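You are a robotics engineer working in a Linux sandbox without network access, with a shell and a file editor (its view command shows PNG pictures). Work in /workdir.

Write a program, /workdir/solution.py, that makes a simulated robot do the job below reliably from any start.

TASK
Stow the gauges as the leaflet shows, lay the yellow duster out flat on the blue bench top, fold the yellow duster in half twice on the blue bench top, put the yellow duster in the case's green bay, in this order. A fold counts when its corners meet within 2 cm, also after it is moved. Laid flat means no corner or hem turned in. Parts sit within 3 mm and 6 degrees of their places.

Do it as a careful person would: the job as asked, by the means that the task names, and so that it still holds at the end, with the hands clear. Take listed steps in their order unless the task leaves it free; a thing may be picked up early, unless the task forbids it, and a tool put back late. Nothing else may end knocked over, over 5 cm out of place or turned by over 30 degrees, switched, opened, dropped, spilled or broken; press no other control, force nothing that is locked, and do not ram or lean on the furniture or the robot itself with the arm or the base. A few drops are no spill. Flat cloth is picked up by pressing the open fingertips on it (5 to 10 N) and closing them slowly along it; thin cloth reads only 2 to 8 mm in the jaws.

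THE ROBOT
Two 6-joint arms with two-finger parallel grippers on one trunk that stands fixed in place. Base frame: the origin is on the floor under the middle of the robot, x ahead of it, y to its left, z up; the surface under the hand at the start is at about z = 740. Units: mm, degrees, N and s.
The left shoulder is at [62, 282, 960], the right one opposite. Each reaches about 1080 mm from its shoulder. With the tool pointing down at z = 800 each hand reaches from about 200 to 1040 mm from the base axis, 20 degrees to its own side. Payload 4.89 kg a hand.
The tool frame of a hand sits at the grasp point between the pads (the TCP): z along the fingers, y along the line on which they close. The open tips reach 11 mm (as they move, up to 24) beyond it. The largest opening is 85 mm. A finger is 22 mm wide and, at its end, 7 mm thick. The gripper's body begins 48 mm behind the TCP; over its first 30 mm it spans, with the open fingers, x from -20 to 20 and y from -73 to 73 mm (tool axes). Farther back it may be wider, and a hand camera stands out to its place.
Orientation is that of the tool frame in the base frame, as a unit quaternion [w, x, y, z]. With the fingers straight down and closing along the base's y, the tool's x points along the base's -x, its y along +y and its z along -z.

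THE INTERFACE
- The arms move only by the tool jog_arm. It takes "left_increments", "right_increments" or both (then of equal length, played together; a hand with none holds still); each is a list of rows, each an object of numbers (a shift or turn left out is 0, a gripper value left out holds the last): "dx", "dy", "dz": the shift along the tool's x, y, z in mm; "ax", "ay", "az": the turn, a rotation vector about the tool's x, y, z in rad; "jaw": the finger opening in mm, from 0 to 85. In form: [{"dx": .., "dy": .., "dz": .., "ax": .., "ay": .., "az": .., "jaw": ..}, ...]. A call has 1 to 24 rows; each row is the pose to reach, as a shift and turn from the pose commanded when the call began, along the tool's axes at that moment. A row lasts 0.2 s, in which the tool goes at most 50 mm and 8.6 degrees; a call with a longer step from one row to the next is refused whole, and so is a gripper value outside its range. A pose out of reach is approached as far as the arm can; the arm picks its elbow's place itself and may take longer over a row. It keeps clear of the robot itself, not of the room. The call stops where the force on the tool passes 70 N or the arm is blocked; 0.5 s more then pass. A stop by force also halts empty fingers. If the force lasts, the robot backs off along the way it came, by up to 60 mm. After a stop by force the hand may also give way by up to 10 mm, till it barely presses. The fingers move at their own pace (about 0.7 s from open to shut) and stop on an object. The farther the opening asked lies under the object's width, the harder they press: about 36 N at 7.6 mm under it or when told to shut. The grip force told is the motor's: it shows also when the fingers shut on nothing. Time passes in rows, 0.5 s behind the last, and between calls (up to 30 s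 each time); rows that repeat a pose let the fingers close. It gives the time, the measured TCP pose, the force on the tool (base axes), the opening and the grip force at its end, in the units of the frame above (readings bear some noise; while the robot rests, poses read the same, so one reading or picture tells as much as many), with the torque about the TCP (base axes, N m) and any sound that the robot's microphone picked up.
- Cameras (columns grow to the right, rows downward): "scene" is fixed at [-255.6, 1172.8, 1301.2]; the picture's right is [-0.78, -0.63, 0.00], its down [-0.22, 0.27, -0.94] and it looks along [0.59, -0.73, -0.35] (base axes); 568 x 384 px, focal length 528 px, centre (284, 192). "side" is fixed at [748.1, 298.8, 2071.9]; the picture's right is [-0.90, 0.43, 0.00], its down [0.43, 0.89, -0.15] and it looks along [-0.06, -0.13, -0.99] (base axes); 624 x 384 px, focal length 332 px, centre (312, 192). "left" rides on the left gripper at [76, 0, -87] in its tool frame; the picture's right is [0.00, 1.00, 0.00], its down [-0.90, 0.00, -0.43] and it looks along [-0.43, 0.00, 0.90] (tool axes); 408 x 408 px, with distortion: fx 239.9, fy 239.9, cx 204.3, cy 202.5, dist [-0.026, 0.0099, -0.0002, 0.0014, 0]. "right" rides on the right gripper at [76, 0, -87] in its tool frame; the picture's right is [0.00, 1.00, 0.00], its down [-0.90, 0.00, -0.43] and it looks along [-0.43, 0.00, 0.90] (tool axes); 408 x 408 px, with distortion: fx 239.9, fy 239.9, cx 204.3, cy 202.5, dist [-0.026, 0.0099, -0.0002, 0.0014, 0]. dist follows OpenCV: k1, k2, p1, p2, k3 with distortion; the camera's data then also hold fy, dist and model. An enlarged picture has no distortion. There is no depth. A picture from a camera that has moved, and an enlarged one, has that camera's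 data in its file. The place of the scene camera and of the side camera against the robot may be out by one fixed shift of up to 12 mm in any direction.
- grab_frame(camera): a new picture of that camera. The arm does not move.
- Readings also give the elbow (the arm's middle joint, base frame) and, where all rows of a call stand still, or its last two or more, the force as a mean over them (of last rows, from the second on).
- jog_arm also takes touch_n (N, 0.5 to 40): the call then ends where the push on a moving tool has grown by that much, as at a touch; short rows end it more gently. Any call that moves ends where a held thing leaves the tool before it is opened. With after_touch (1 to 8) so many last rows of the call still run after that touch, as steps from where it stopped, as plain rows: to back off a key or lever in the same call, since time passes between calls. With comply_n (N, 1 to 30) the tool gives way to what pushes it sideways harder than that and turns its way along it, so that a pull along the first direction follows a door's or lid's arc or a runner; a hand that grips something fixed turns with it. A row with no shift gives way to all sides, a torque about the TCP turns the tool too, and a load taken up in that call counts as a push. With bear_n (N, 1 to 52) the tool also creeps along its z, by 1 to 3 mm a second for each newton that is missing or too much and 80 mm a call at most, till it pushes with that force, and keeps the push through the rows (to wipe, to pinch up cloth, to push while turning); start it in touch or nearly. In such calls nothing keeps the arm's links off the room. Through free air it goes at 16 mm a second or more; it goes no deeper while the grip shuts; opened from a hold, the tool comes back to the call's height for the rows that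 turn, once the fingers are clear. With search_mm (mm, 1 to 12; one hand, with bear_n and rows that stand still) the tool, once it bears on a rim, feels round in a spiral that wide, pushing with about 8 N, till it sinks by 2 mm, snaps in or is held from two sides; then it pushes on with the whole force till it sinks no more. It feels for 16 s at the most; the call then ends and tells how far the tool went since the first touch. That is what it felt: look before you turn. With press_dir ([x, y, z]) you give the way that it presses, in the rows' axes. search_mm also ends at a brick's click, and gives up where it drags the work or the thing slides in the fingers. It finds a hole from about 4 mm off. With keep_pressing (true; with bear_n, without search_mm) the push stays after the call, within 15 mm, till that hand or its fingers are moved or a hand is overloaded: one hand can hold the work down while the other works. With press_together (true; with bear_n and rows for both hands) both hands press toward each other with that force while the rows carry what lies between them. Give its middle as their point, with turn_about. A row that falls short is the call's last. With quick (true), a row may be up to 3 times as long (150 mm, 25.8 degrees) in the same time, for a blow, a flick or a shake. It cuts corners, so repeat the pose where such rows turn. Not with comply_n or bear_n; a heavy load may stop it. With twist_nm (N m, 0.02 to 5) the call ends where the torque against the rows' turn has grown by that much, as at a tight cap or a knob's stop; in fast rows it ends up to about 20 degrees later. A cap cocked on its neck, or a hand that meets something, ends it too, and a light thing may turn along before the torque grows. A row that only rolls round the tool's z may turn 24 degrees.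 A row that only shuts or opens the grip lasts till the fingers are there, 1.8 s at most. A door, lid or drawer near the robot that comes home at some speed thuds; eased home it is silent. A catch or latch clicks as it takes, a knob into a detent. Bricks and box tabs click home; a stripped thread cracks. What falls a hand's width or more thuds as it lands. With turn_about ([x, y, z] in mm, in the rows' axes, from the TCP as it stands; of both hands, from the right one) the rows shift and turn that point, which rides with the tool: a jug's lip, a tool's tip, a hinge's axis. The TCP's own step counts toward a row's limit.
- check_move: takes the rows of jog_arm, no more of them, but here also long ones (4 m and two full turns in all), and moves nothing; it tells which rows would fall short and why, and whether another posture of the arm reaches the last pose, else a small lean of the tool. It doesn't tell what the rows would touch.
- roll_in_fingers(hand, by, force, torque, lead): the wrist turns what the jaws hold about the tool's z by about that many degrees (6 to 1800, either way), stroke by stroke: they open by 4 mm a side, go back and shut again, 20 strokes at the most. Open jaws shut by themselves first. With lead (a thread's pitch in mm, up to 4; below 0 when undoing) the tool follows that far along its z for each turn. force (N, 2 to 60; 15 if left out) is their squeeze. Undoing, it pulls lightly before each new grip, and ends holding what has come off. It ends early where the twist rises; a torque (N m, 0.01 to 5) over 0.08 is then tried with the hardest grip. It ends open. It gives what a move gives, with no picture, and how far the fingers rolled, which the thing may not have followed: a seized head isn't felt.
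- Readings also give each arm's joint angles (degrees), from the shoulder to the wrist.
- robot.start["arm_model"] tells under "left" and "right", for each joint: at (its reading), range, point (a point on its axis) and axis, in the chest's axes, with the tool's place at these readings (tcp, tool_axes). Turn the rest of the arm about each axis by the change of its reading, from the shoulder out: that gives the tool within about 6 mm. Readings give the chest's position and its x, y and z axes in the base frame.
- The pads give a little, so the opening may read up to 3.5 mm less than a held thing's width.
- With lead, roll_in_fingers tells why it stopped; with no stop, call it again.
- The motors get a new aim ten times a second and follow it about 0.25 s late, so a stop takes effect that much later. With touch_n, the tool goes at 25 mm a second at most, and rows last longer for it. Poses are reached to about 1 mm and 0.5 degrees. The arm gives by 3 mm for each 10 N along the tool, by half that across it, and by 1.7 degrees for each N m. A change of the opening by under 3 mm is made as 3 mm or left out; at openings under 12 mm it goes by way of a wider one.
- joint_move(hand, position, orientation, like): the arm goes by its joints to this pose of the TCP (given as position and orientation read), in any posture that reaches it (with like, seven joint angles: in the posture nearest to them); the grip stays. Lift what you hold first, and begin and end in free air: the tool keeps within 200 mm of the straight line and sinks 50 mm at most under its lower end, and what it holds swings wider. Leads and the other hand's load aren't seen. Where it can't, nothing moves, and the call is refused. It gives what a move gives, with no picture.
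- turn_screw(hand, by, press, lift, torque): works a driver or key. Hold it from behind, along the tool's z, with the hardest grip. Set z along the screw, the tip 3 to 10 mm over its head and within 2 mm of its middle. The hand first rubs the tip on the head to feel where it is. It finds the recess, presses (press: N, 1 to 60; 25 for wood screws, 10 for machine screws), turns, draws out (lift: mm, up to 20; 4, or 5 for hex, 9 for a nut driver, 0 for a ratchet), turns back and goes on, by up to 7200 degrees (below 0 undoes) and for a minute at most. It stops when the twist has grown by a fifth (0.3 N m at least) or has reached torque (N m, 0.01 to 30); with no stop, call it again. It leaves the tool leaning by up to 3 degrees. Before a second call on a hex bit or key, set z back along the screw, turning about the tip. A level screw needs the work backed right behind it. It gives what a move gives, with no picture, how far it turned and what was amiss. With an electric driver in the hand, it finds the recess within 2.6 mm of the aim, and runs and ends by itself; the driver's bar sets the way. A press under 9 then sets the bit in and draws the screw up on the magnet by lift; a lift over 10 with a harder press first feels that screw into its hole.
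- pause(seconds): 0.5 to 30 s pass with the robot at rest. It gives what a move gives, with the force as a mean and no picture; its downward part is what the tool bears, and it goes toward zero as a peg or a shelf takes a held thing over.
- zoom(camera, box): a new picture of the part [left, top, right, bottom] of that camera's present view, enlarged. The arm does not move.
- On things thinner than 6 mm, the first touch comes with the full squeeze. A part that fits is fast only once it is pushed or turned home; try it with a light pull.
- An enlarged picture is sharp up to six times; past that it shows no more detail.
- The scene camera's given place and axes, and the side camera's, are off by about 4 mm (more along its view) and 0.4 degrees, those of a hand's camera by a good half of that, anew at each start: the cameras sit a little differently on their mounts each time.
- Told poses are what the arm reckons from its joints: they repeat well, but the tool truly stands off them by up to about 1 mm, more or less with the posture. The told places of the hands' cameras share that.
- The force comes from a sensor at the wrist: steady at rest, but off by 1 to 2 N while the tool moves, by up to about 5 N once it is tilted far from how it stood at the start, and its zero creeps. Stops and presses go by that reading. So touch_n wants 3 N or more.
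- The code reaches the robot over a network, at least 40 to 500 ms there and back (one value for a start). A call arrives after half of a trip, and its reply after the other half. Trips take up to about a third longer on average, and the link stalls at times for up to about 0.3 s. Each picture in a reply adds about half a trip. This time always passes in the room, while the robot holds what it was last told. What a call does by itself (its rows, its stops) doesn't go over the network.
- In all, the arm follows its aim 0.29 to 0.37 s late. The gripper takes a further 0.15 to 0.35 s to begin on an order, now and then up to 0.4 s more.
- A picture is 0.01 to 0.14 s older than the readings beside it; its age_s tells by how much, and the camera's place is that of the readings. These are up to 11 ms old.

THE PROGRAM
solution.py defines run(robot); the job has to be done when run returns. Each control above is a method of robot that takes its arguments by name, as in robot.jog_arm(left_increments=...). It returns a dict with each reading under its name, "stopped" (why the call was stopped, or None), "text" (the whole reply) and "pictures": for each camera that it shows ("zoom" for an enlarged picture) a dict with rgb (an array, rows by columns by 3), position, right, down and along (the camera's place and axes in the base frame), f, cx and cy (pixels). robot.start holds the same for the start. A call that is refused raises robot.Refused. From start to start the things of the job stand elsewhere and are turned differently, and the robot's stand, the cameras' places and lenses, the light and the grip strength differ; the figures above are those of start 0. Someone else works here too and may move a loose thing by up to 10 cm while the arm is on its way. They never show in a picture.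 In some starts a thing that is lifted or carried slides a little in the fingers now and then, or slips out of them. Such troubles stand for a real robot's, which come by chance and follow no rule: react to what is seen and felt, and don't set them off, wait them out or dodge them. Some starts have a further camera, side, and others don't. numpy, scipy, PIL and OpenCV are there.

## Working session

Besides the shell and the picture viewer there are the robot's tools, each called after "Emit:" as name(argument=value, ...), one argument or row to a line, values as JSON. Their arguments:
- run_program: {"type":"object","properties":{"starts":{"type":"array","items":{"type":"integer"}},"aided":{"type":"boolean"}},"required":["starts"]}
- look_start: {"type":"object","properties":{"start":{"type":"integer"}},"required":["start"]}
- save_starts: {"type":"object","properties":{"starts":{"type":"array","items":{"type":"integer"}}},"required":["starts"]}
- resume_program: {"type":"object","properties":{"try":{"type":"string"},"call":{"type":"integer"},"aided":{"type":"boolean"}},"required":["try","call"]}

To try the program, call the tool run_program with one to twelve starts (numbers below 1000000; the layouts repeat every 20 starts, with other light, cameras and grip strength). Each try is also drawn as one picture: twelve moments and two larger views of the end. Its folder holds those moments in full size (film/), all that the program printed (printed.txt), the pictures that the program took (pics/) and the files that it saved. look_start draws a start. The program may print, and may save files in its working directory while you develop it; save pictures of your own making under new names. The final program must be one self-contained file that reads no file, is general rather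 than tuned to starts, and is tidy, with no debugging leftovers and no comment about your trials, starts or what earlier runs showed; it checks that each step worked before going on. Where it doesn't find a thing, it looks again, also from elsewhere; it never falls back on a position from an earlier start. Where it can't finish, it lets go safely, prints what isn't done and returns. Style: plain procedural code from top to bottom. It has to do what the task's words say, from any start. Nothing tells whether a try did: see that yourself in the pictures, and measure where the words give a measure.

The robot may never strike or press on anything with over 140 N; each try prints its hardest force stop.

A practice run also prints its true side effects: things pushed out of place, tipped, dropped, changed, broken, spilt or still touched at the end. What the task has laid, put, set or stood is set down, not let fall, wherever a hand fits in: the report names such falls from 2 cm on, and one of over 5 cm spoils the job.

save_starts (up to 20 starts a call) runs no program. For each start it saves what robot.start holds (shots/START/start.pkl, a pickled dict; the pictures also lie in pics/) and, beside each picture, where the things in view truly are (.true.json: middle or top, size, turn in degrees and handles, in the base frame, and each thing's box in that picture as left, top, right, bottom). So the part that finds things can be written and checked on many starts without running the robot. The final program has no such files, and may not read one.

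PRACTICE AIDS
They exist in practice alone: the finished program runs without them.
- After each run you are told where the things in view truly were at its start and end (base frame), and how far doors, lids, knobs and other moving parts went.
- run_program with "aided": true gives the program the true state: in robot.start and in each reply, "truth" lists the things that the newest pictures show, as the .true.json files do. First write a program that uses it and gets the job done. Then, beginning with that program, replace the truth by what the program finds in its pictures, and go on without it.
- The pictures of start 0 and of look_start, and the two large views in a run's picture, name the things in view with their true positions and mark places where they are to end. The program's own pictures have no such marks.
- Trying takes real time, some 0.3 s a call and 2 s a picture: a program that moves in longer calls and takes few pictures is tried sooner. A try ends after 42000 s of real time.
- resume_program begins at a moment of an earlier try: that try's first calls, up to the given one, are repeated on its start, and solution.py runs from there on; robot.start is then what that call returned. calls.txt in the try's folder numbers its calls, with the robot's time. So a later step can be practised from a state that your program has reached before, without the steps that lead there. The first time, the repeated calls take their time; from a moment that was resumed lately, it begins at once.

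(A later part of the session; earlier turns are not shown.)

```bash
cd /workdir; grep -E "^[0-9.]+ (right|left)" runs/004_start4/printed.txt | cut -c1-260 | tail -28; cat > dev/sheet.py <<'E'
import sys,glob,numpy as np,cv2
from PIL import Image
def sheet(fs,out,cols=4,size=408,rot=False):
    ims=[]
    for f in fs:
        im=Image.open(f).convert('RGB') if isinstance(f,str) else Image.fromarray(f)
        w,h=im.size; s=size/max(w,h); im=np.array(im.resize((int(w*s),int(h*s)),Image.LANCZOS))
        if rot: im=im[::-1,::-1]
        im=np.ascontiguousarray(im)
        if isinstance(f,str): cv2.putText(im,f.split('/')[-1][:-4],(3,14),0,.45,(255,255,0),1)
        ims.append(im)
    H=max(i.shape[0] for i in ims); W=max(i.shape[1] for i in ims)
    ims=[np.pad(i,((0,H-i.shape[0]),(0,W-i.shape[1]),(0,0))) for i in ims]
    while len(ims)%cols: ims.append(ims[0]*0)
    Image.fromarray(np.vstack([np.hstack(ims[k:k+cols]) for k in range(0,len(ims),cols)])).save(out)
if __name__=='__main__':
    sheet(sys.argv[4:],sys.argv[1],int(sys.argv[2]),int(sys.argv[3]))
E
python3 dev/sheet.py v/a.png 6 300 $(ls runs/004_start4/pics/*zoom.png | tail -18);python3 dev/sheet.py v/b.png 2 612 $(ls runs/004_start4/pics/*zoom.png | head -4)
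```

```text
37.3 right [769.0, 3.3, 864.4] [-0.002, -0.003, 1.0, -0.001] F [0.2, -1.0, 0.1] w 85.3 0.0 None wall 3604
39.1 right [648.5, 3.7, 854.5] [0.002, 0.001, 1.0, 0.0] F [-0.2, -1.6, 0.3] w 85.3 0.0 None wall 3606
42.2 right [832.8, 69.0, 864.1] [0.002, 0.001, 1.0, 0.001] F [-0.2, -1.6, 0.2] w 85.3 0.0 None wall 3608
44.0 right [739.7, 78.1, 855.4] [0.002, 0.001, 1.0, 0.0] F [0.0, -0.8, 0.1] w 85.3 0.1 None wall 3609
45.2 right [727.0, 78.2, 864.9] [-0.003, -0.001, 1.0, -0.001] F [0.6, -0.8, -0.1] w 85.3 0.1 None wall 3610
47.0 right [607.0, 77.7, 855.1] [0.002, 0.0, 1.0, 0.001] F [-0.3, -0.8, 0.6] w 85.3 0.1 None wall 3611
49.8 right [886.1, -86.4, 864.0] [-0.003, -0.001, 1.0, 0.002] F [0.1, -0.9, 0.0] w 85.3 0.1 None wall 3613
51.8 right [765.9, -86.6, 854.7] [0.001, -0.001, 1.0, -0.003] F [1.0, -1.3, -0.2] w 85.3 0.0 None wall 3614
54.2 right [500.0, -59.6, 860.0] [0.002, 0.0, 1.0, 0.003] F [-0.3, -1.0, 0.4] w 0.0 24.4 None wall 3616
55.6 right [500.4, -60.3, 794.2] [-0.005, 0.0, 1.0, -0.004] F [-0.3, -1.0, 1.7] w 4.1 2.4 stopped in row 2 (right hand): the force on the tool passed its limit at 93 N (the readings are from after the stop); the commanded pose is now the measured one wall 3617
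56.7 right [500.5, -60.1, 794.0] [-0.005, 0.0, 1.0, -0.004] F [-0.2, -0.5, 1.5] w 0.0 0.0 stopped in row 2 (right hand): the force on the tool changed by as much as was asked; the commanded pose now lies on the row's line, as far along as the tool got wall 361
58.4 right [500.4, -60.1, 794.1] [-0.005, 0.0, 1.0, -0.004] F [-0.2, -0.6, 1.0] w 0.0 0.0 None wall 3619
59.6 right [500.3, -60.2, 860.0] [0.001, 0.0, 1.0, -0.001] F [0.0, -1.4, -0.4] w 0.0 0.1 None wall 3619
62.7 right [704.4, -236.2, 858.2] [-0.002, 0.0, 1.0, 0.0] F [-0.2, -1.6, -0.3] w 0.0 0.0 None wall 3621
63.9 right [705.0, -237.2, 810.3] [0.002, 0.0, 1.0, 0.002] F [-0.4, -1.4, 0.1] w 0.0 0.0 None wall 3622
67.5 right [705.2, -237.2, 786.1] [0.002, 0.0, 1.0, 0.001] F [-0.2, -0.7, 0.5] w 0.0 0.1 stopped in row 15 (right hand): the force on the tool changed by as much as was asked; the commanded pose now lies on the row's line, as far along as the tool got wall 362
69.2 right [705.3, -237.2, 786.1] [0.003, 0.0, 1.0, 0.002] F [-0.5, -0.7, 0.5] w 0.0 0.1 None wall 3625
70.3 right [705.2, -236.3, 859.5] [-0.003, 0.0, 1.0, -0.001] F [-0.1, -0.9, -0.3] w 0.0 0.1 None wall 3626
73.0 right [554.0, -160.4, 860.2] [-0.002, -0.001, 1.0, -0.001] F [-0.4, -1.2, 0.4] w 0.0 0.0 None wall 3627
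74.2 right [555.1, -160.6, 794.3] [0.002, -0.001, 1.0, 0.0] F [-0.1, -0.9, 0.2] w 0.0 0.1 None wall 3628
77.5 right [554.2, -159.8, 773.9] [0.002, -0.001, 1.0, 0.0] F [0.1, -1.0, -0.1] w 0.0 8.3 stopped in row 13 (right hand): the force on the tool changed by as much as was asked; the commanded pose now lies on the row's line, as far along as the tool got wall 36
79.2 right [554.2, -159.8, 774.1] [0.003, -0.001, 1.0, 0.0] F [0.1, -0.7, -0.2] w 0.0 0.1 None wall 3631
80.5 right [554.5, -159.7, 860.1] [-0.001, 0.003, 1.0, -0.001] F [0.3, -1.2, -0.6] w 0.0 0.1 None wall 3632
82.1 right [688.1, -154.3, 859.5] [-0.001, -0.001, 1.0, -0.001] F [-0.2, -0.6, 0.2] w 0.0 0.0 None wall 3633
83.1 right [687.6, -153.4, 820.1] [0.001, -0.001, 1.0, 0.0] F [0.4, -0.8, 0.8] w 0.0 0.1 None wall 3634
86.3 right [687.9, -154.2, 799.1] [0.001, -0.001, 1.0, 0.0] F [0.1, -1.1, 0.9] w 0.0 0.0 stopped in row 13 (right hand): the force on the tool changed by as much as was asked; the commanded pose now lies on the row's line, as far along as the tool got wall 363
88.0 right [688.0, -154.2, 799.1] [0.001, -0.001, 1.0, 0.0] F [0.4, -1.4, 1.0] w 0.0 0.5 None wall 3637
89.2 right [688.0, -154.0, 859.8] [0.0, -0.001, 1.0, 0.004] F [-0.2, -0.8, -0.6] w 0.0 0.0 None wall 3638
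```

View /workdir/v/a.png

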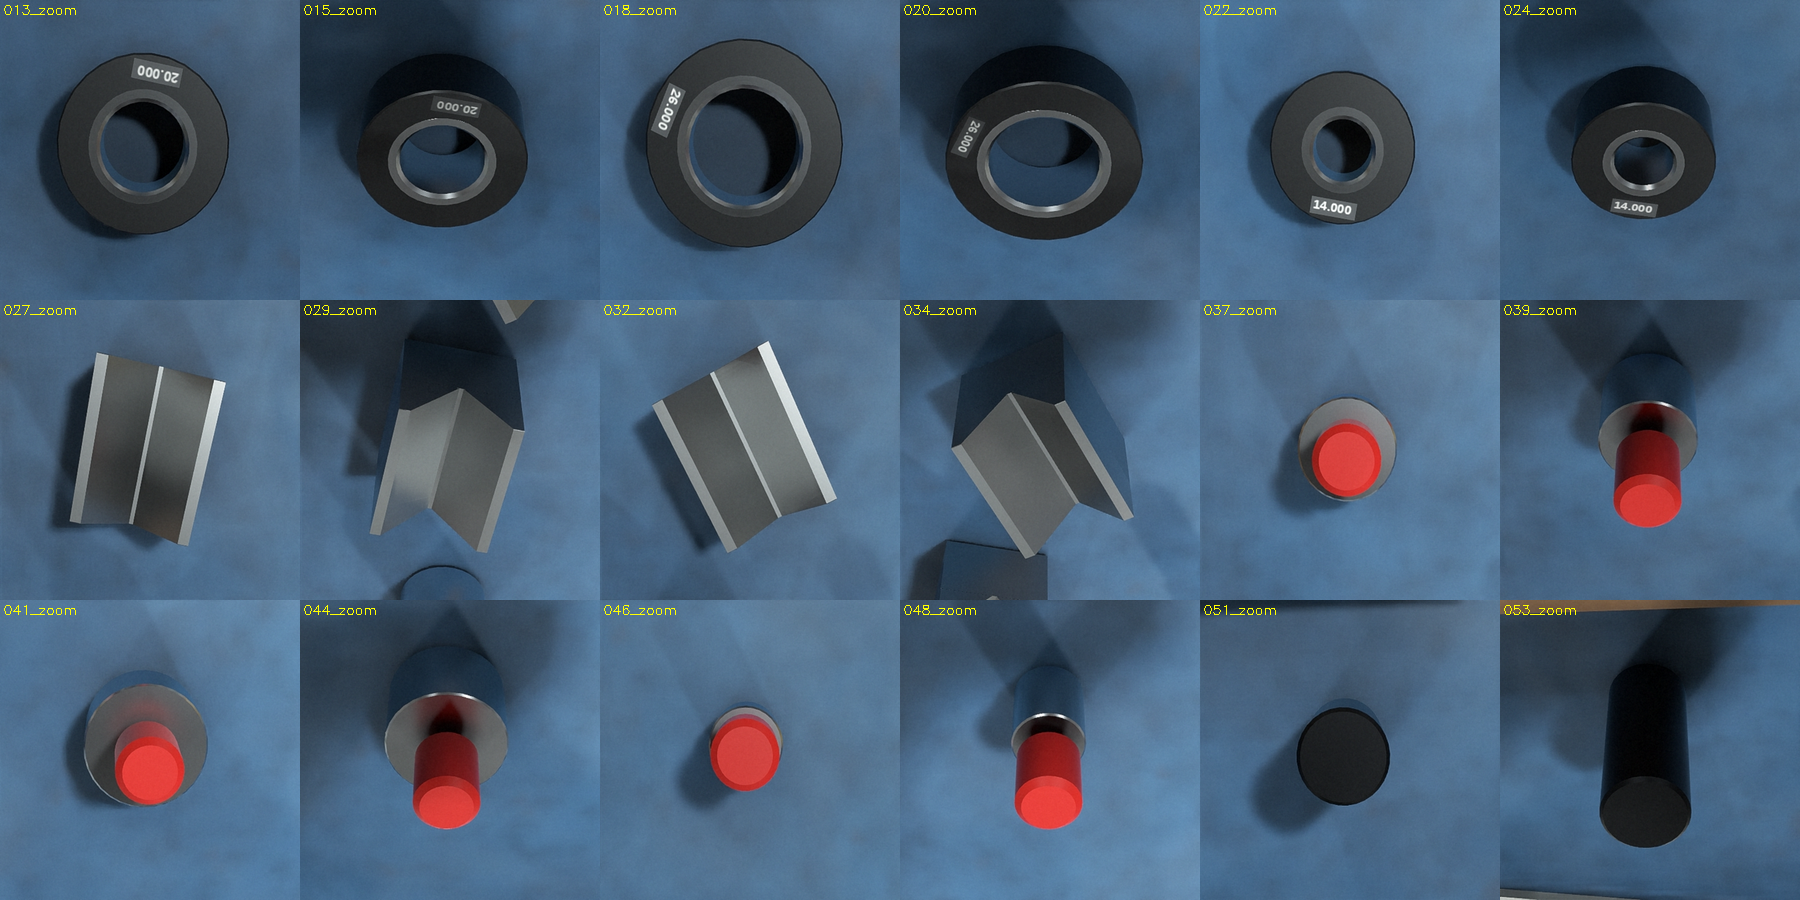

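View /workdir/v/b.png

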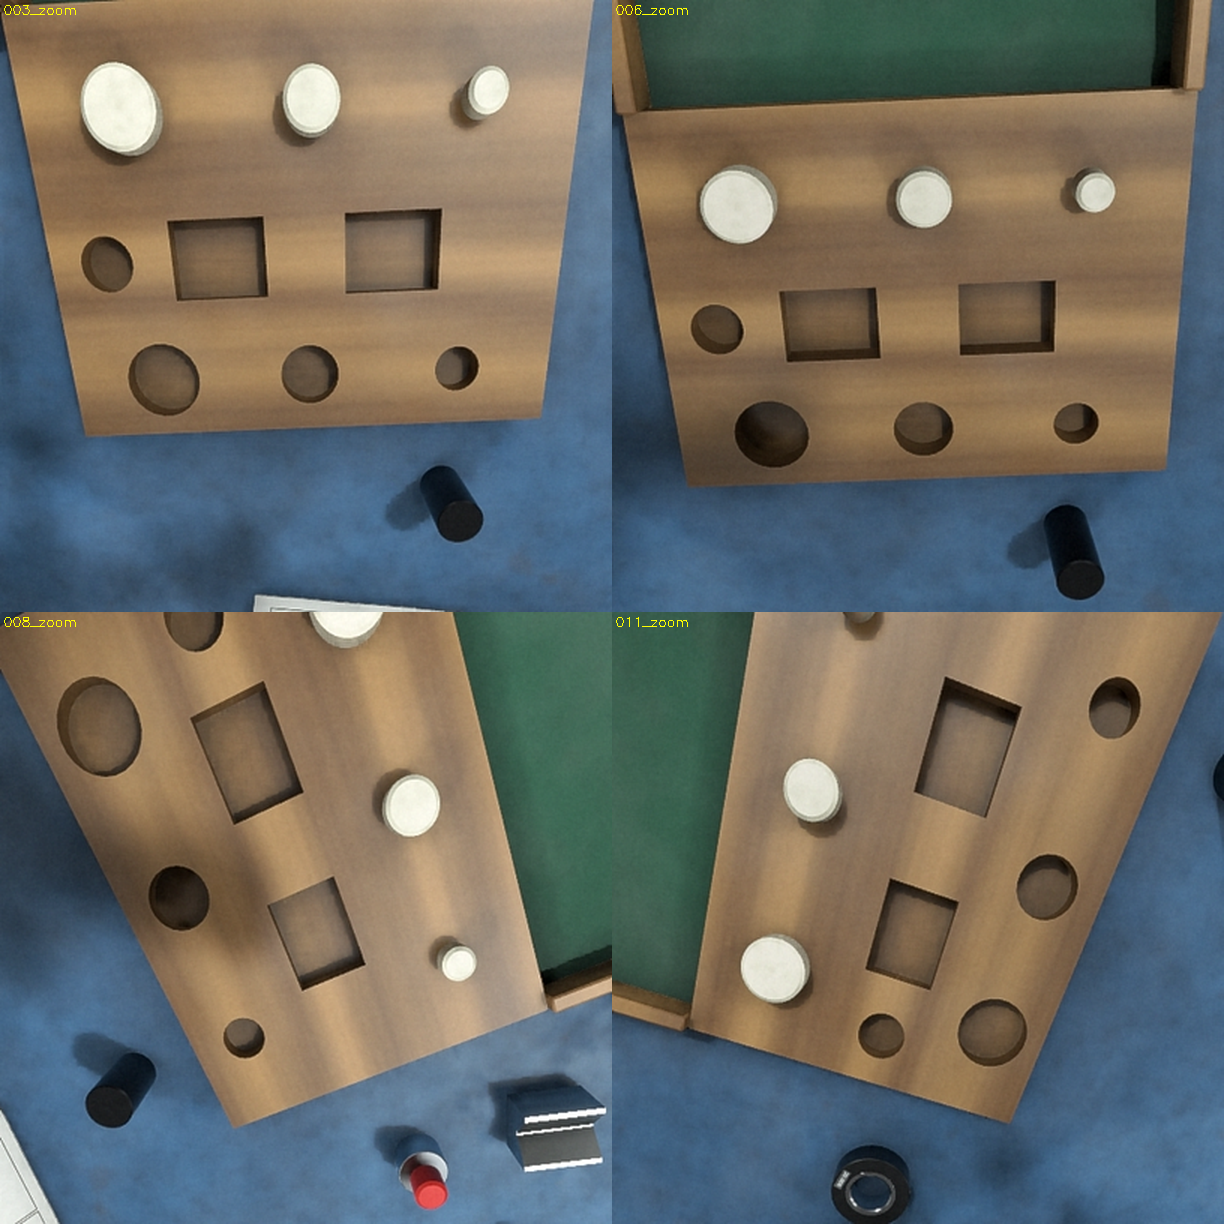

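```bash
cd /workdir
cat > dev/util.py <<'E'
import json,numpy as np,cv2,pickle,glob
from PIL import Image
def load(f):
    p=json.load(open(f[:-4]+'.json')); p={k:(np.array(v,float) if isinstance(v,list) else v) for k,v in p.items()}
    p['rgb']=np.array(Image.open(f).convert('RGB')); return p
def project(p,P):
    q=np.asarray(P,float)-p['position']; z=q@p['along']; x=q@p['right']/z; y=q@p['down']/z
    if 'dist' in p:
        k1,k2,p1,p2,k3=p['dist']; r=x*x+y*y; s=1+k1*r+k2*r*r+k3*r**3
        x,y=x*s+2*p1*x*y+p2*(r+2*x*x),y*s+p1*(r+2*y*y)+2*p2*x*y
    return np.stack([p['cx']+p['f']*x,p['cy']+p.get('fy',p['f'])*y],-1)
def ortho(p,c,half,res,z,yaw=0):
    hx,hy=(half,half) if np.isscalar(half) else half
    a,b=np.meshgrid(np.arange(hx,-hx,-res),np.arange(hy,-hy,-res),indexing='ij')
    cs,sn=np.cos(np.radians(yaw)),np.sin(np.radians(yaw))
    P=np.stack([c[0]+cs*a-sn*b,c[1]+sn*a+cs*b,a*0+z],-1)
    uv=project(p,P).astype(np.float32)
    return cv2.remap(p['rgb'],uv[...,0],uv[...,1],cv2.INTER_CUBIC)
def truth(i):
    T={}
    for f in sorted(glob.glob(f'shots/{i}/pics/*.true.json')):
        for t in json.load(open(f))['things']: T[(t['name'],tuple(t.get('centre',t.get('top'))))]=t
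    return list(T.values())
E
cat > dev/t1.py <<'E'
import sys; sys.path.insert(0,'dev')
from util import *; from sheet import sheet
fs=sorted(glob.glob('runs/004_start4/pics/*zoom.png'))
ims=[]
for f in fs[:2]:
    im=ortho(load(f),[625+95*np.cos(.035),-157+95*np.sin(.035)],(85,110),.25,762,2)
    for k in range(0,880,40): im[:,k]=im[:,k]//2+(60 if k!=440 else 127)
    for k in range(20,680,40): im[k]=im[k]//2+(60 if k!=340 else 127)
    ims.append(im)
sheet(ims,'v/a.png',2,880)
ims=[]
for i in range(20):
    s=pickle.load(open(f'shots/{i}/start.pkl','rb')); c=[t for t in truth(i) if t['name']=='wooden case'][0]
    ims.append(ortho(s['pictures']['side'],np.array(c['centre'][:2])+[95,0],(90,110),1,762))
sheet(ims,'v/b.png',7,220)
E
python3 dev/t1.py
```

```text
(no output)
```

View /workdir/v/a.png

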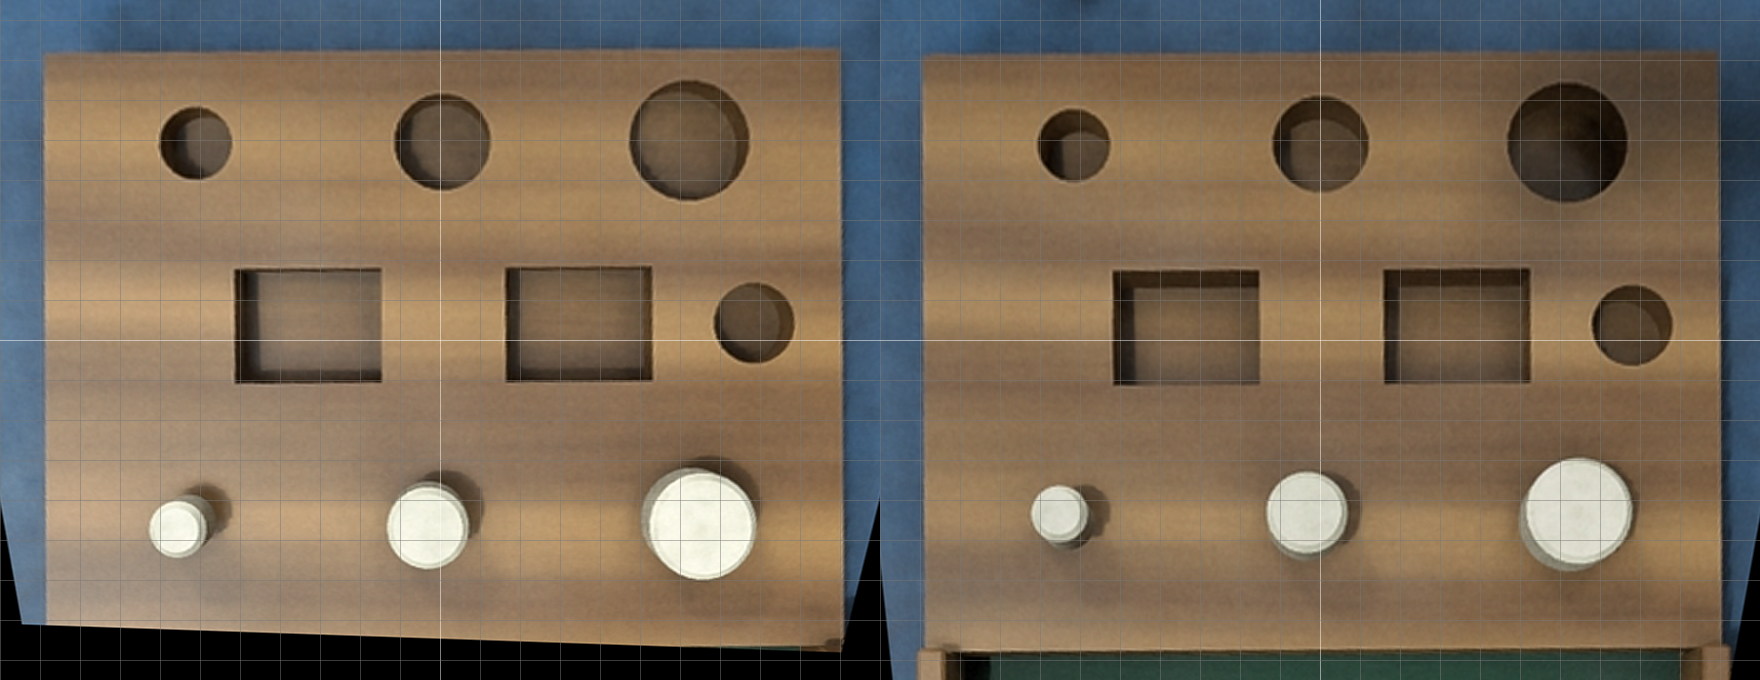

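View /workdir/v/b.png

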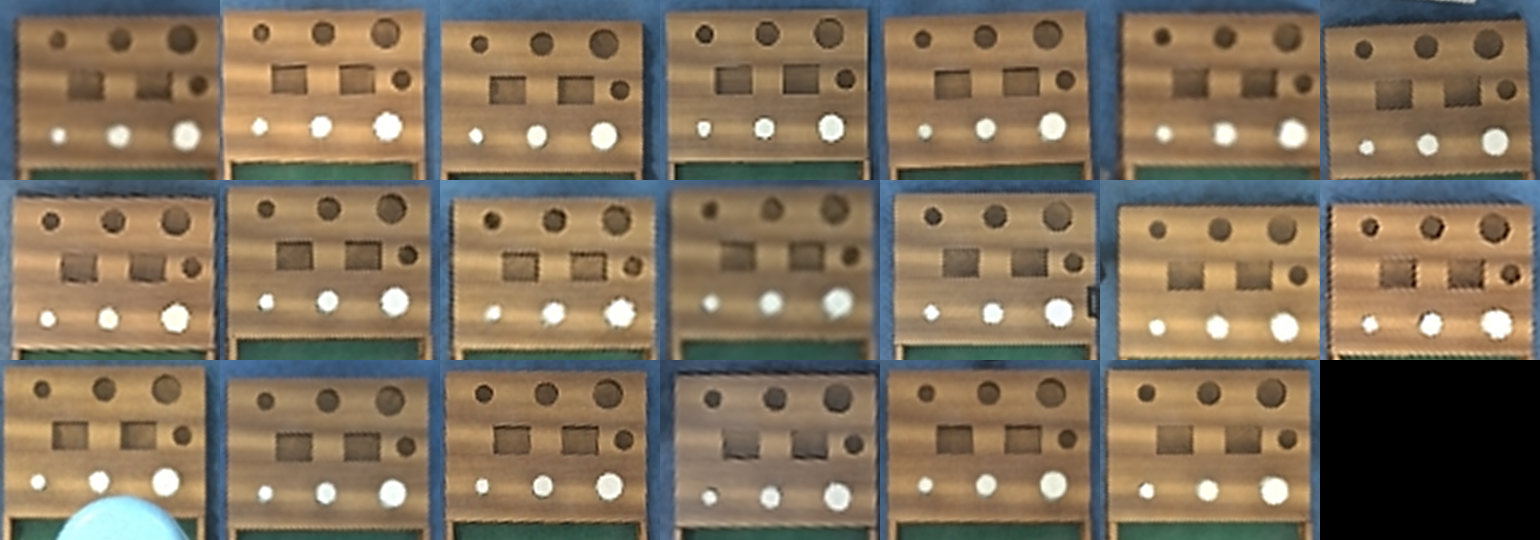

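```bash
cd /workdir
mkdir -p src; cat > src/10_base.py <<'E'
"""Stows the gauges in their case, spreads and folds the duster, and lays it in the case's bay."""
from types import SimpleNamespace

import cv2
import numpy as np
from scipy import ndimage
from scipy.optimize import least_squares
from scipy.spatial.transform import Rotation

BENCH = 740.0
HANDS = ("left", "right")
ARM_BASE = {"left": np.array([60.0, 420.0]), "right": np.array([60.0, -420.0])}
CAMERA_AT = np.array([76.0, 0.0, -87.0])
CAMERA_AXES = np.array([[0.0, 1.0, 0.0], [-0.9035, 0.0, -0.4286], [-0.4286, 0.0, 0.9035]])
UP = np.array([0.0, 0.0, 1.0])


class Stuck(Exception):
    """A step of the job cannot be finished."""


# ---------------------------------------------------------------- geometry

def spin(axis, degrees):
    return Rotation.from_rotvec(np.radians(degrees) * np.asarray(axis, float)).as_matrix()


def downward(yaw=0.0, pitch=0.0, roll=0.0):
    """Tool axes with the fingers down; positive pitch swings the tips toward the camera's side."""
    return spin(UP, yaw) @ spin([0, 1, 0], pitch) @ spin([1, 0, 0], roll) @ np.diag([-1.0, 1.0, -1.0])


def heading(degrees):
    return np.array([np.cos(np.radians(degrees)), np.sin(np.radians(degrees))])


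def bearing(vector):
    return float(np.degrees(np.arctan2(vector[1], vector[0])))


def wrap(degrees, period=360.0):
    return (degrees + period / 2) % period - period / 2


def at_height(xy, z):
    return np.array([xy[0], xy[1], z], float)


def length(vector):
    return float(np.linalg.norm(vector))


def unit(vector):
    return np.asarray(vector, float) / max(length(vector), 1e-9)


def tip_reach(opening):
    """How far the fingertips stand beyond the TCP at this opening."""
    return np.sqrt(57.0 ** 2 - (opening / 2 - 6.0) ** 2) - 32.8


# ---------------------------------------------------------------- moving

def position(rig, hand):
    return np.array(rig.reading[hand + "_position"], float)


def axes(rig, hand):
    w, x, y, z = rig.reading[hand + "_orientation"]
    return Rotation.from_quat([x, y, z, w]).as_matrix()


def opening(rig, hand):
    return rig.reading[hand + "_grip_width"]


def jog(rig, poses, **options):
    """Plays up to 24 poses (place, axes, jaw or None) a hand; tells why the call stopped, if it did."""
    arguments = {}
    for hand, series in poses.items():
        origin, frame = position(rig, hand), axes(rig, hand)
        rows = []
        for place, turn, jaw in series:
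            values = np.r_[frame.T @ (place - origin), Rotation.from_matrix(frame.T @ turn).as_rotvec()]
            row = dict(zip(("dx", "dy", "dz", "ax", "ay", "az"), map(float, values)))
            if jaw is not None:
                row["jaw"] = float(np.clip(jaw, 0, 85))
            rows.append(row)
        arguments[hand + "_increments"] = rows
    rig.reading = rig.robot.jog_arm(**arguments, **options)
    return rig.reading["stopped"]


def follow(rig, routes, step=42.0, **options):
    """Leads the hands together through equally many waypoints (place, axes, jaw or None)."""
    poses = {hand: [] for hand in routes}
    last = {hand: (position(rig, hand), axes(rig, hand)) for hand in routes}
    for waypoints in zip(*routes.values()):
        legs = {hand: (place - last[hand][0], Rotation.from_matrix(last[hand][1].T @ turn).as_rotvec())
                for hand, (place, turn, _) in zip(routes, waypoints)}
        count = max(int(np.ceil(max(length(shift) / step, np.degrees(length(twist)) / 7.5, 1)))
                    for shift, twist in legs.values())
        for hand, (place, turn, jaw) in zip(routes, waypoints):
            shift, twist = legs[hand]
            for share in np.arange(1, count + 1) / count:
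                poses[hand].append((last[hand][0] + share * shift,
                                    last[hand][1] @ Rotation.from_rotvec(share * twist).as_matrix(), jaw))
            last[hand] = (place, turn)
    total = len(next(iter(poses.values())))
    for first in range(0, total, 24):
        stopped = jog(rig, {hand: series[first:first + 24] for hand, series in poses.items()}, **options)
        if stopped:
            return stopped
    return None


def move(rig, hand, place, turn=None, jaw=None, step=42.0, **options):
    turn = axes(rig, hand) if turn is None else turn
    return follow(rig, {hand: [(np.asarray(place, float), turn, jaw)]}, step, **options)


def set_jaws(rig, hands, jaw):
    return jog(rig, {hand: [(position(rig, hand), axes(rig, hand), jaw)] for hand in hands})


# ---------------------------------------------------------------- pictures

def corrected(picture, fix):
    """The picture with its camera shifted and turned by fix, given in the camera's own axes."""
    frame = np.array([picture["right"], picture["down"], picture["along"]], float).T
    right, down, along = (frame @ Rotation.from_rotvec(np.radians(fix[3:])).as_matrix()).T
    return dict(picture, position=np.asarray(picture["position"]) + frame @ fix[:3],
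                right=right, down=down, along=along)


def project(picture, points):
    rays = np.asarray(points, float) - picture["position"]
    depth = np.maximum(rays @ picture["along"], 1.0)
    x, y = rays @ picture["right"] / depth, rays @ picture["down"] / depth
    if picture.get("dist") is not None:
        k1, k2, p1, p2, k3 = picture["dist"]
        r2 = np.minimum(x * x + y * y, 3.0)
        scale = 1 + k1 * r2 + k2 * r2 ** 2 + k3 * r2 ** 3
        x, y = (x * scale + 2 * p1 * x * y + p2 * (r2 + 2 * x * x),
                y * scale + p1 * (r2 + 2 * y * y) + 2 * p2 * x * y)
    return np.stack([picture["cx"] + picture["f"] * x, picture["cy"] + picture.get("fy", picture["f"]) * y], -1)


def take_frame(rig, hand):
    return corrected(rig.robot.grab_frame(camera=hand)["pictures"][hand], rig.camera_fix[hand])


def take_closeup(rig, hand, point, radius):
    """An enlarged picture of what lies within radius of the point."""
    lens = rig.robot.start["pictures"][hand]
    size = lens["rgb"].shape[0]
    x, y, depth = CAMERA_AXES @ (axes(rig, hand).T @ (point - position(rig, hand)) - CAMERA_AT)
    half = int(np.clip(lens["f"] * radius / depth, size / 12, size / 2))
    u = int(np.clip(lens["cx"] + lens["f"] * x / depth, half, size - half))
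    v = int(np.clip(lens["cy"] + lens["f"] * y / depth, half, size - half))
    reply = rig.robot.zoom(camera=hand, box=[u - half, v - half, u + half, v + half])
    return corrected(reply["pictures"]["zoom"], rig.camera_fix[hand])


E
cat > dev/build.sh <<'E'
#!/bin/bash
cd /workdir; cat src/*.py "$@" > solution.py; python3 -c "import ast;ast.parse(open('solution.py').read())" && wc -l solution.py
E
chmod +x dev/build.sh
cat > dev/collect.py <<'E'
import json, time
def run(robot):
    rig=SimpleNamespace(robot=robot,reading=robot.start,camera_fix={h:np.zeros(6) for h in HANDS})
    T={}
    def note(r):
        for t in r.get('truth') or []: T[(t['name'],tuple(t.get('centre',t.get('top'))))]=t
    note(robot.start)
    out={'survey':[],'case':[],'parts':[],'cloth':[]}
    R=downward(0,10)
    for (l,r) in (((470,450),(470,-130)),((740,450),(740,-130)),((740,130),(740,-430)),((470,130),(470,-430))):
        follow(rig,{'left':[(at_height(l,1160)-R@CAMERA_AT,R,85)],'right':[(at_height(r,1160)-R@CAMERA_AT,R,85)]})
        for h in HANDS:
            rep=robot.grab_frame(camera=h); note(rep); out['survey'].append(rep['pictures'][h])
    case=[t for t in T.values() if t['name']=='wooden case'][0]
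    cloth=[t for t in T.values() if t['name']=='yellow duster'][0]
    C=np.array(case['centre'])+[100,0,5]
    D=np.array(cloth['centre'])
    follow(rig,{'left':[(at_height(D,1020),downward(),85)],'right':[(at_height(C,1020),downward(),85)]})
    out['cloth'].append(take_closeup(rig,'left',D,190))
    for yaw in (-75,0,75):
        move(rig,'right',at_height(C,930),downward(yaw))
        out['case'].append(take_closeup(rig,'right',C,125))
    parts=sorted([t for t in T.values() if any(k in t['name'] for k in('ring','plug','vee','cyl'))],key=lambda t:t['centre'][1])
    for t in parts:
        P=np.array(t['centre']); h='right' if length(P[:2]-ARM_BASE['right'])<880 and P[1]<150 else 'left'
        if h=='left' and length(P[:2]-ARM_BASE['left'])>890: continue
        o='left' if h=='right' else 'right'
        follow(rig,{o:[(np.array([520,450 if o=='left' else -450,1020.]),downward(),85)],h:[(at_height(P,880),downward(),85)]})
        out['parts'].append((t,take_closeup(rig,h,P,70)))
    out['truth']=list(T.values())
    import pickle; pickle.dump(out,open('data.pkl','wb'))
E
dev/build.sh dev/collect.py
```

```text
195 solution.py
```

Emit:
run_program(
  starts=[20,21,22,27,29,36],
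  aided=true,
)

```text
start 20: the program ran to its end; ended at 47 s after 36 calls; force stops 0; side effects: none; picture: runs/005_start20/film.png
truly, at the start (base frame, mm): small setting ring middle [951.0, -281.0, 748.0], turned 18.0 degrees; small master plug middle [671.0, 99.0, 762.0], turned -42.0 degrees; middle setting ring middle [690.0, -266.0, 748.0], turned 68.0 degrees; middle master plug middle [533.0, 42.0, 762.0], turned -50.0 degrees; large setting ring middle [712.0, -359.0, 748.0], turned -179.0 degrees; large master plug middle [598.0, 218.0, 762.0], turned -51.0 degrees; small vee block middle [839.0, 69.0, 755.0], turned -6.0 degrees; small vee block middle [755.0, 74.0, 755.0], turned 121.0 degrees; cylinder square middle [672.0, 142.0, 763.0], turned 0.0 degrees; yellow duster middle [698.0, 438.0, 754.0], its own corners [[749.0, 485.0, 742.0], [801.0, 394.0, 763.0], [651.0, 297.0, 741.0], [611.0, 515.0, 741.0]], 42% lying open; blue bench top top [800.0, 90.0, 740.0], turned -90.0 degrees; case's green bay top [593.0, -120.0, 750.0], turned -90.0 degrees; wooden case middle [665.0, -120.0, 757.0], turned -90.0 degrees
truly, at the end (base frame, mm): small setting ring middle [951.0, -281.0, 748.0], turned 18.0 degrees; small master plug middle [671.0, 99.0, 762.0], turned -42.0 degrees; middle setting ring middle [690.0, -266.0, 748.0], turned 68.0 degrees; middle master plug middle [533.0, 42.0, 762.0], turned -50.0 degrees; large setting ring middle [712.0, -359.0, 748.0], turned -179.0 degrees; large master plug middle [598.0, 218.0, 762.0], turned -51.0 degrees; small vee block middle [839.0, 69.0, 755.0], turned -6.0 degrees; small vee block middle [755.0, 74.0, 755.0], turned 121.0 degrees; cylinder square middle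 [672.0, 142.0, 763.0], turned 0.0 degrees; yellow duster middle [698.0, 438.0, 754.0], its own corners [[749.0, 485.0, 742.0], [801.0, 394.0, 763.0], [651.0, 297.0, 741.0], [611.0, 515.0, 741.0]], 42% lying open; blue bench top top [800.0, 90.0, 740.0], turned -90.0 degrees; case's green bay top [593.0, -120.0, 750.0], turned -90.0 degrees; wooden case middle [665.0, -120.0, 757.0], turned -90.0 degrees

start 21: the program ran to its end; ended at 43 s after 36 calls; force stops 0; side effects: none; picture: runs/005_start21/film.png
truly, at the start (base frame, mm): small setting ring middle [655.0, -383.0, 748.0], turned -154.0 degrees; small master plug middle [743.0, 149.0, 762.0], turned 161.0 degrees; middle setting ring middle [679.0, -455.0, 748.0], turned -64.0 degrees; middle master plug middle [913.0, 96.0, 762.0], turned 76.0 degrees; large setting ring middle [489.0, -413.0, 748.0], turned -6.0 degrees; large master plug middle [811.0, 34.0, 762.0], turned 84.0 degrees; small vee block middle [533.0, -46.0, 755.0], turned 147.0 degrees; small vee block middle [760.0, 55.0, 755.0], turned 105.0 degrees; cylinder square middle [567.0, 4.0, 763.0], turned -180.0 degrees; yellow duster middle [581.0, 346.0, 760.0], its own corners [[599.0, 399.0, 742.0], [627.0, 310.0, 749.0], [590.0, 206.0, 741.0], [548.0, 396.0, 741.0]], 32% lying open; blue bench top top [750.0, -10.0, 740.0], turned -90.0 degrees; case's green bay top [543.0, -220.0, 750.0], turned -90.0 degrees; wooden case middle [615.0, -220.0, 757.0], turned -90.0 degrees; leaflet middle [971.0, -160.0, 873.0], turned -92.0 degrees
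truly, at the end (base frame, mm): small setting ring middle [655.0, -383.0, 748.0], turned -154.0 degrees; small master plug middle [743.0, 149.0, 762.0], turned 161.0 degrees; middle setting ring middle [679.0, -455.0, 748.0], turned -64.0 degrees; middle master plug middle [913.0, 96.0, 762.0], turned 76.0 degrees; large setting ring middle [489.0, -413.0, 748.0], turned -6.0 degrees; large master plug middle [811.0, 34.0, 762.0], turned 84.0 degrees; small vee block middle [533.0, -46.0, 755.0], turned 147.0 degrees; small vee block middle [760.0, 55.0, 755.0], turned 105.0 degrees; cylinder square middle [567.0, 4.0, 763.0], turned -180.0 degrees; yellow duster middle [581.0, 346.0, 760.0], its own corners [[599.0, 399.0, 742.0], [627.0, 310.0, 749.0], [590.0, 206.0, 741.0], [548.0, 396.0, 741.0]], 32% lying open; blue bench top top [750.0, -10.0, 740.0], turned -90.0 degrees; case's green bay top [543.0, -220.0, 750.0], turned -90.0 degrees; wooden case middle [615.0, -220.0, 757.0], turned -90.0 degrees; leaflet middle [971.0, -160.0, 873.0], turned -92.0 degrees

start 22: the program ran to its end; ended at 47 s after 38 calls; force stops 0; side effects: none; picture: runs/005_start22/film.png
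truly, at the start (base frame, mm): small setting ring middle [357.0, -471.0, 748.0], turned 126.0 degrees; small master plug middle [652.0, -37.0, 762.0], turned -32.0 degrees; middle setting ring middle [677.0, -417.0, 748.0], turned -143.0 degrees; middle master plug middle [782.0, 44.0, 762.0], turned 101.0 degrees; large setting ring middle [460.0, -417.0, 748.0], turned -4.0 degrees; large master plug middle [658.0, 90.0, 762.0], turned -133.0 degrees; small vee block middle [746.0, -66.0, 755.0], turned -91.0 degrees; small vee block middle [555.0, -51.0, 755.0], turned 112.0 degrees; cylinder square middle [484.0, -98.0, 763.0], turned 71.0 degrees; yellow duster middle [455.0, 289.0, 756.0], its own corners [[487.0, 356.0, 741.0], [539.0, 242.0, 749.0], [470.0, 154.0, 741.0], [343.0, 365.0, 741.0]], 42% lying open; blue bench top top [650.0, -60.0, 740.0], turned -90.0 degrees; case's green bay top [443.0, -270.0, 750.0], turned -90.0 degrees; wooden case middle [515.0, -270.0, 757.0], turned -90.0 degrees; leaflet middle [881.0, -286.0, 873.0], turned -89.0 degrees
truly, at the end (base frame, mm): small setting ring middle [357.0, -471.0, 748.0], turned 126.0 degrees; small master plug middle [652.0, -37.0, 762.0], turned -32.0 degrees; middle setting ring middle [677.0, -417.0, 748.0], turned -143.0 degrees; middle master plug middle [782.0, 44.0, 762.0], turned 101.0 degrees; large setting ring middle [460.0, -417.0, 748.0], turned -4.0 degrees; large master plug middle [658.0, 90.0, 762.0], turned -133.0 degrees; small vee block middle [746.0, -66.0, 755.0], turned -91.0 degrees; small vee block middle [555.0, -51.0, 755.0], turned 112.0 degrees; cylinder square middle [484.0, -98.0, 763.0], turned 71.0 degrees; yellow duster middle [455.0, 289.0, 756.0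], its own corners [[487.0, 356.0, 741.0], [539.0, 242.0, 749.0], [470.0, 154.0, 741.0], [343.0, 365.0, 741.0]], 42% lying open; blue bench top top [650.0, -60.0, 740.0], turned -90.0 degrees; case's green bay top [443.0, -270.0, 750.0], turned -90.0 degrees; wooden case middle [515.0, -270.0, 757.0], turned -90.0 degrees; leaflet middle [881.0, -286.0, 873.0], turned -89.0 degrees

start 27: the program ran to its end; ended at 50 s after 38 calls; force stops 0; side effects: none; picture: runs/005_start27/film.png
truly, at the start (base frame, mm): small setting ring middle [747.0, -319.0, 748.0], turned -34.0 degrees; small master plug middle [623.0, 27.0, 762.0], turned 44.0 degrees; middle setting ring middle [523.0, -291.0, 748.0], turned 146.0 degrees; middle master plug middle [775.0, -108.0, 762.0], turned 130.0 degrees; large setting ring middle [755.0, -400.0, 748.0], turned 124.0 degrees; large master plug middle [577.0, 229.0, 762.0], turned 86.0 degrees; small vee block middle [460.0, 34.0, 755.0], turned 128.0 degrees; small vee block middle [664.0, 265.0, 755.0], turned -129.0 degrees; cylinder square middle [640.0, 184.0, 763.0], turned -170.0 degrees; yellow duster middle [537.0, 424.0, 759.0], its own corners [[580.0, 470.0, 741.0], [623.0, 381.0, 753.0], [520.0, 304.0, 741.0], [494.0, 476.0, 741.0]], 33% lying open; blue bench top top [700.0, 90.0, 740.0], turned -90.0 degrees; case's green bay top [493.0, -120.0, 750.0], turned -90.0 degrees; wooden case middle [565.0, -120.0, 757.0], turned -90.0 degrees; leaflet middle [913.0, -78.0, 873.0], turned -92.0 degrees
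truly, at the end (base frame, mm): small setting ring middle [747.0, -319.0, 748.0], turned -34.0 degrees; small master plug middle [623.0, 27.0, 762.0], turned 44.0 degrees; middle setting ring middle [523.0, -291.0, 748.0], turned 146.0 degrees; middle master plug middle [775.0, -108.0, 762.0], turned 130.0 degrees; large setting ring middle [755.0, -400.0, 748.0], turned 124.0 degrees; large master plug middle [577.0, 229.0, 762.0], turned 86.0 degrees; small vee block middle [460.0, 34.0, 755.0], turned 128.0 degrees; small vee block middle [664.0, 265.0, 755.0], turned -129.0 degrees; cylinder square middle [640.0, 184.0, 763.0], turned -170.0 degrees; yellow duster middle [537.0, 424.0, 759.0], its own corners [[580.0, 470.0, 741.0], [623.0, 381.0, 753.0], [520.0, 304.0, 741.0], [494.0, 476.0, 741.0]], 33% lying open; blue bench top top [700.0, 90.0, 740.0], turned -90.0 degrees; case's green bay top [493.0, -120.0, 750.0], turned -90.0 degrees; wooden case middle [565.0, -120.0, 757.0], turned -90.0 degrees; leaflet middle [913.0, -78.0, 873.0], turned -92.0 degrees
truly, parts that move: bar lathe emergency stop switch slides from 0 (shut) to 12 (open) mm: 0 at the start, 0 to 0 on the way, 0 at the end

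start 29: the program ran to its end; ended at 52 s after 38 calls; force stops 0; side effects: none; picture: runs/005_start29/film.png
truly, at the start (base frame, mm): small setting ring middle [522.0, -381.0, 748.0], turned -94.0 degrees; small master plug middle [782.0, -261.0, 762.0], turned 179.0 degrees; middle setting ring middle [704.0, -77.0, 748.0], turned -78.0 degrees; middle master plug middle [788.0, -60.0, 762.0], turned 43.0 degrees; large setting ring middle [702.0, -403.0, 748.0], turned 41.0 degrees; large master plug middle [621.0, -71.0, 762.0], turned 115.0 degrees; small vee block middle [712.0, 68.0, 755.0], turned 20.0 degrees; small vee block middle [625.0, 64.0, 755.0], turned 123.0 degrees; cylinder square middle [507.0, -35.0, 763.0], turned 32.0 degrees; yellow duster middle [632.0, 335.0, 754.0], its own corners [[673.0, 406.0, 741.0], [693.0, 323.0, 748.0], [645.0, 191.0, 741.0], [491.0, 368.0, 741.0]], 43% lying open; blue bench top top [700.0, -10.0, 740.0], turned -90.0 degrees; case's green bay top [494.0, -220.0, 750.0], turned -90.0 degrees; wooden case middle [565.0, -220.0, 757.0], turned -90.0 degrees
truly, at the end (base frame, mm): small setting ring middle [522.0, -381.0, 748.0], turned -94.0 degrees; small master plug middle [782.0, -261.0, 762.0], turned 179.0 degrees; middle setting ring middle [704.0, -77.0, 748.0], turned -78.0 degrees; middle master plug middle [788.0, -60.0, 762.0], turned 43.0 degrees; large setting ring middle [702.0, -403.0, 748.0], turned 41.0 degrees; large master plug middle [621.0, -71.0, 762.0], turned 115.0 degrees; small vee block middle [712.0, 68.0, 755.0], turned 20.0 degrees; small vee block middle [625.0, 64.0, 755.0], turned 123.0 degrees; cylinder square middle [507.0, -35.0, 763.0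], turned 32.0 degrees; yellow duster middle [632.0, 335.0, 754.0], its own corners [[673.0, 406.0, 741.0], [693.0, 323.0, 748.0], [645.0, 191.0, 741.0], [491.0, 368.0, 741.0]], 43% lying open; blue bench top top [700.0, -10.0, 740.0], turned -90.0 degrees; case's green bay top [494.0, -220.0, 750.0], turned -90.0 degrees; leaflet middle [928.0, -141.0, 873.0], turned -91.0 degrees; wooden case middle [565.0, -220.0, 757.0], turned -90.0 degrees

start 36: the program ran to its end; ended at 50 s after 32 calls; force stops 0; side effects: none; picture: runs/005_start36/film.png
truly, at the start (base frame, mm): small setting ring middle [928.0, -263.0, 748.0], turned 113.0 degrees; small master plug middle [897.0, 168.0, 762.0], turned -120.0 degrees; middle setting ring middle [898.0, -391.0, 748.0], turned 115.0 degrees; middle master plug middle [945.0, -72.0, 762.0], turned 143.0 degrees; large setting ring middle [868.0, 10.0, 748.0], turned 60.0 degrees; large master plug middle [643.0, 22.0, 762.0], turned 16.0 degrees; small vee block middle [863.0, 95.0, 755.0], turned 115.0 degrees; small vee block middle [804.0, -13.0, 755.0], turned -78.0 degrees; cylinder square middle [768.0, 58.0, 763.0], turned -20.0 degrees; yellow duster middle [735.0, 399.0, 754.0], its own corners [[778.0, 445.0, 741.0], [819.0, 335.0, 773.0], [696.0, 254.0, 741.0], [628.0, 495.0, 741.0]], 47% lying open; blue bench top top [850.0, 40.0, 740.0], turned -90.0 degrees; case's green bay top [643.0, -170.0, 750.0], turned -90.0 degrees; wooden case middle [715.0, -170.0, 757.0], turned -90.0 degrees
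truly, at the end (base frame, mm): small setting ring middle [928.0, -263.0, 748.0], turned 113.0 degrees; small master plug middle [897.0, 168.0, 762.0], turned -120.0 degrees; middle setting ring middle [898.0, -391.0, 748.0], turned 115.0 degrees; middle master plug middle [945.0, -72.0, 762.0], turned 143.0 degrees; large setting ring middle [868.0, 10.0, 748.0], turned 60.0 degrees; large master plug middle [643.0, 22.0, 762.0], turned 16.0 degrees; small vee block middle [863.0, 95.0, 755.0], turned 115.0 degrees; small vee block middle [804.0, -13.0, 755.0], turned -78.0 degrees; cylinder square middle [768.0, 58.0, 763.0], turned -20.0 degrees; yellow duster middle [735.0, 399.0, 754.0], its own corners [[778.0, 445.0, 741.0], [819.0, 335.0, 773.0], [696.0, 254.0, 741.0], [628.0, 495.0, 741.0]], 47% lying open; blue bench top top [850.0, 40.0, 740.0], turned -90.0 degrees; case's green bay top [643.0, -170.0, 750.0], turned -90.0 degrees; leaflet middle [1079.0, -114.0, 873.0], turned -91.0 degrees; wooden case middle [715.0, -170.0, 757.0], turned -90.0 degrees
```

```bash
cd /workdir; ls runs; find . -name data.pkl
```

```text
002_start1
003_start4
004_start4
005_start20
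005_start21
005_start22
005_start27
005_start29
005_start36
./runs/005_start20/data.pkl
./runs/005_start21/data.pkl
./runs/005_start27/data.pkl
./runs/005_start29/data.pkl
./runs/005_start22/data.pkl
./runs/005_start36/data.pkl
```

```bash
cd /workdir
cat > dev/t2.py <<'E'
import sys; sys.path.insert(0,'dev')
from util import *; from sheet import sheet
ims=[]
for f in sorted(glob.glob('runs/005*/data.pkl')):
    d=pickle.load(open(f,'rb'))
    row=[ortho(p,t['centre'],40,.4,t['foot_top_z'][1]) for t,p in sorted(d['parts'],key=lambda a:a[0]['name'].split()[-1])]
    while len(row)<9: row.append(row[0]*0)
    ims+=row
sheet(ims,'v/a.png',9,190)
d=pickle.load(open('runs/005_start29/data.pkl','rb'))
sheet([p['rgb'] for p in d['survey']],'v/b.png',4,408,rot=True)
E
python3 dev/t2.py
```

```text
(no output)
```

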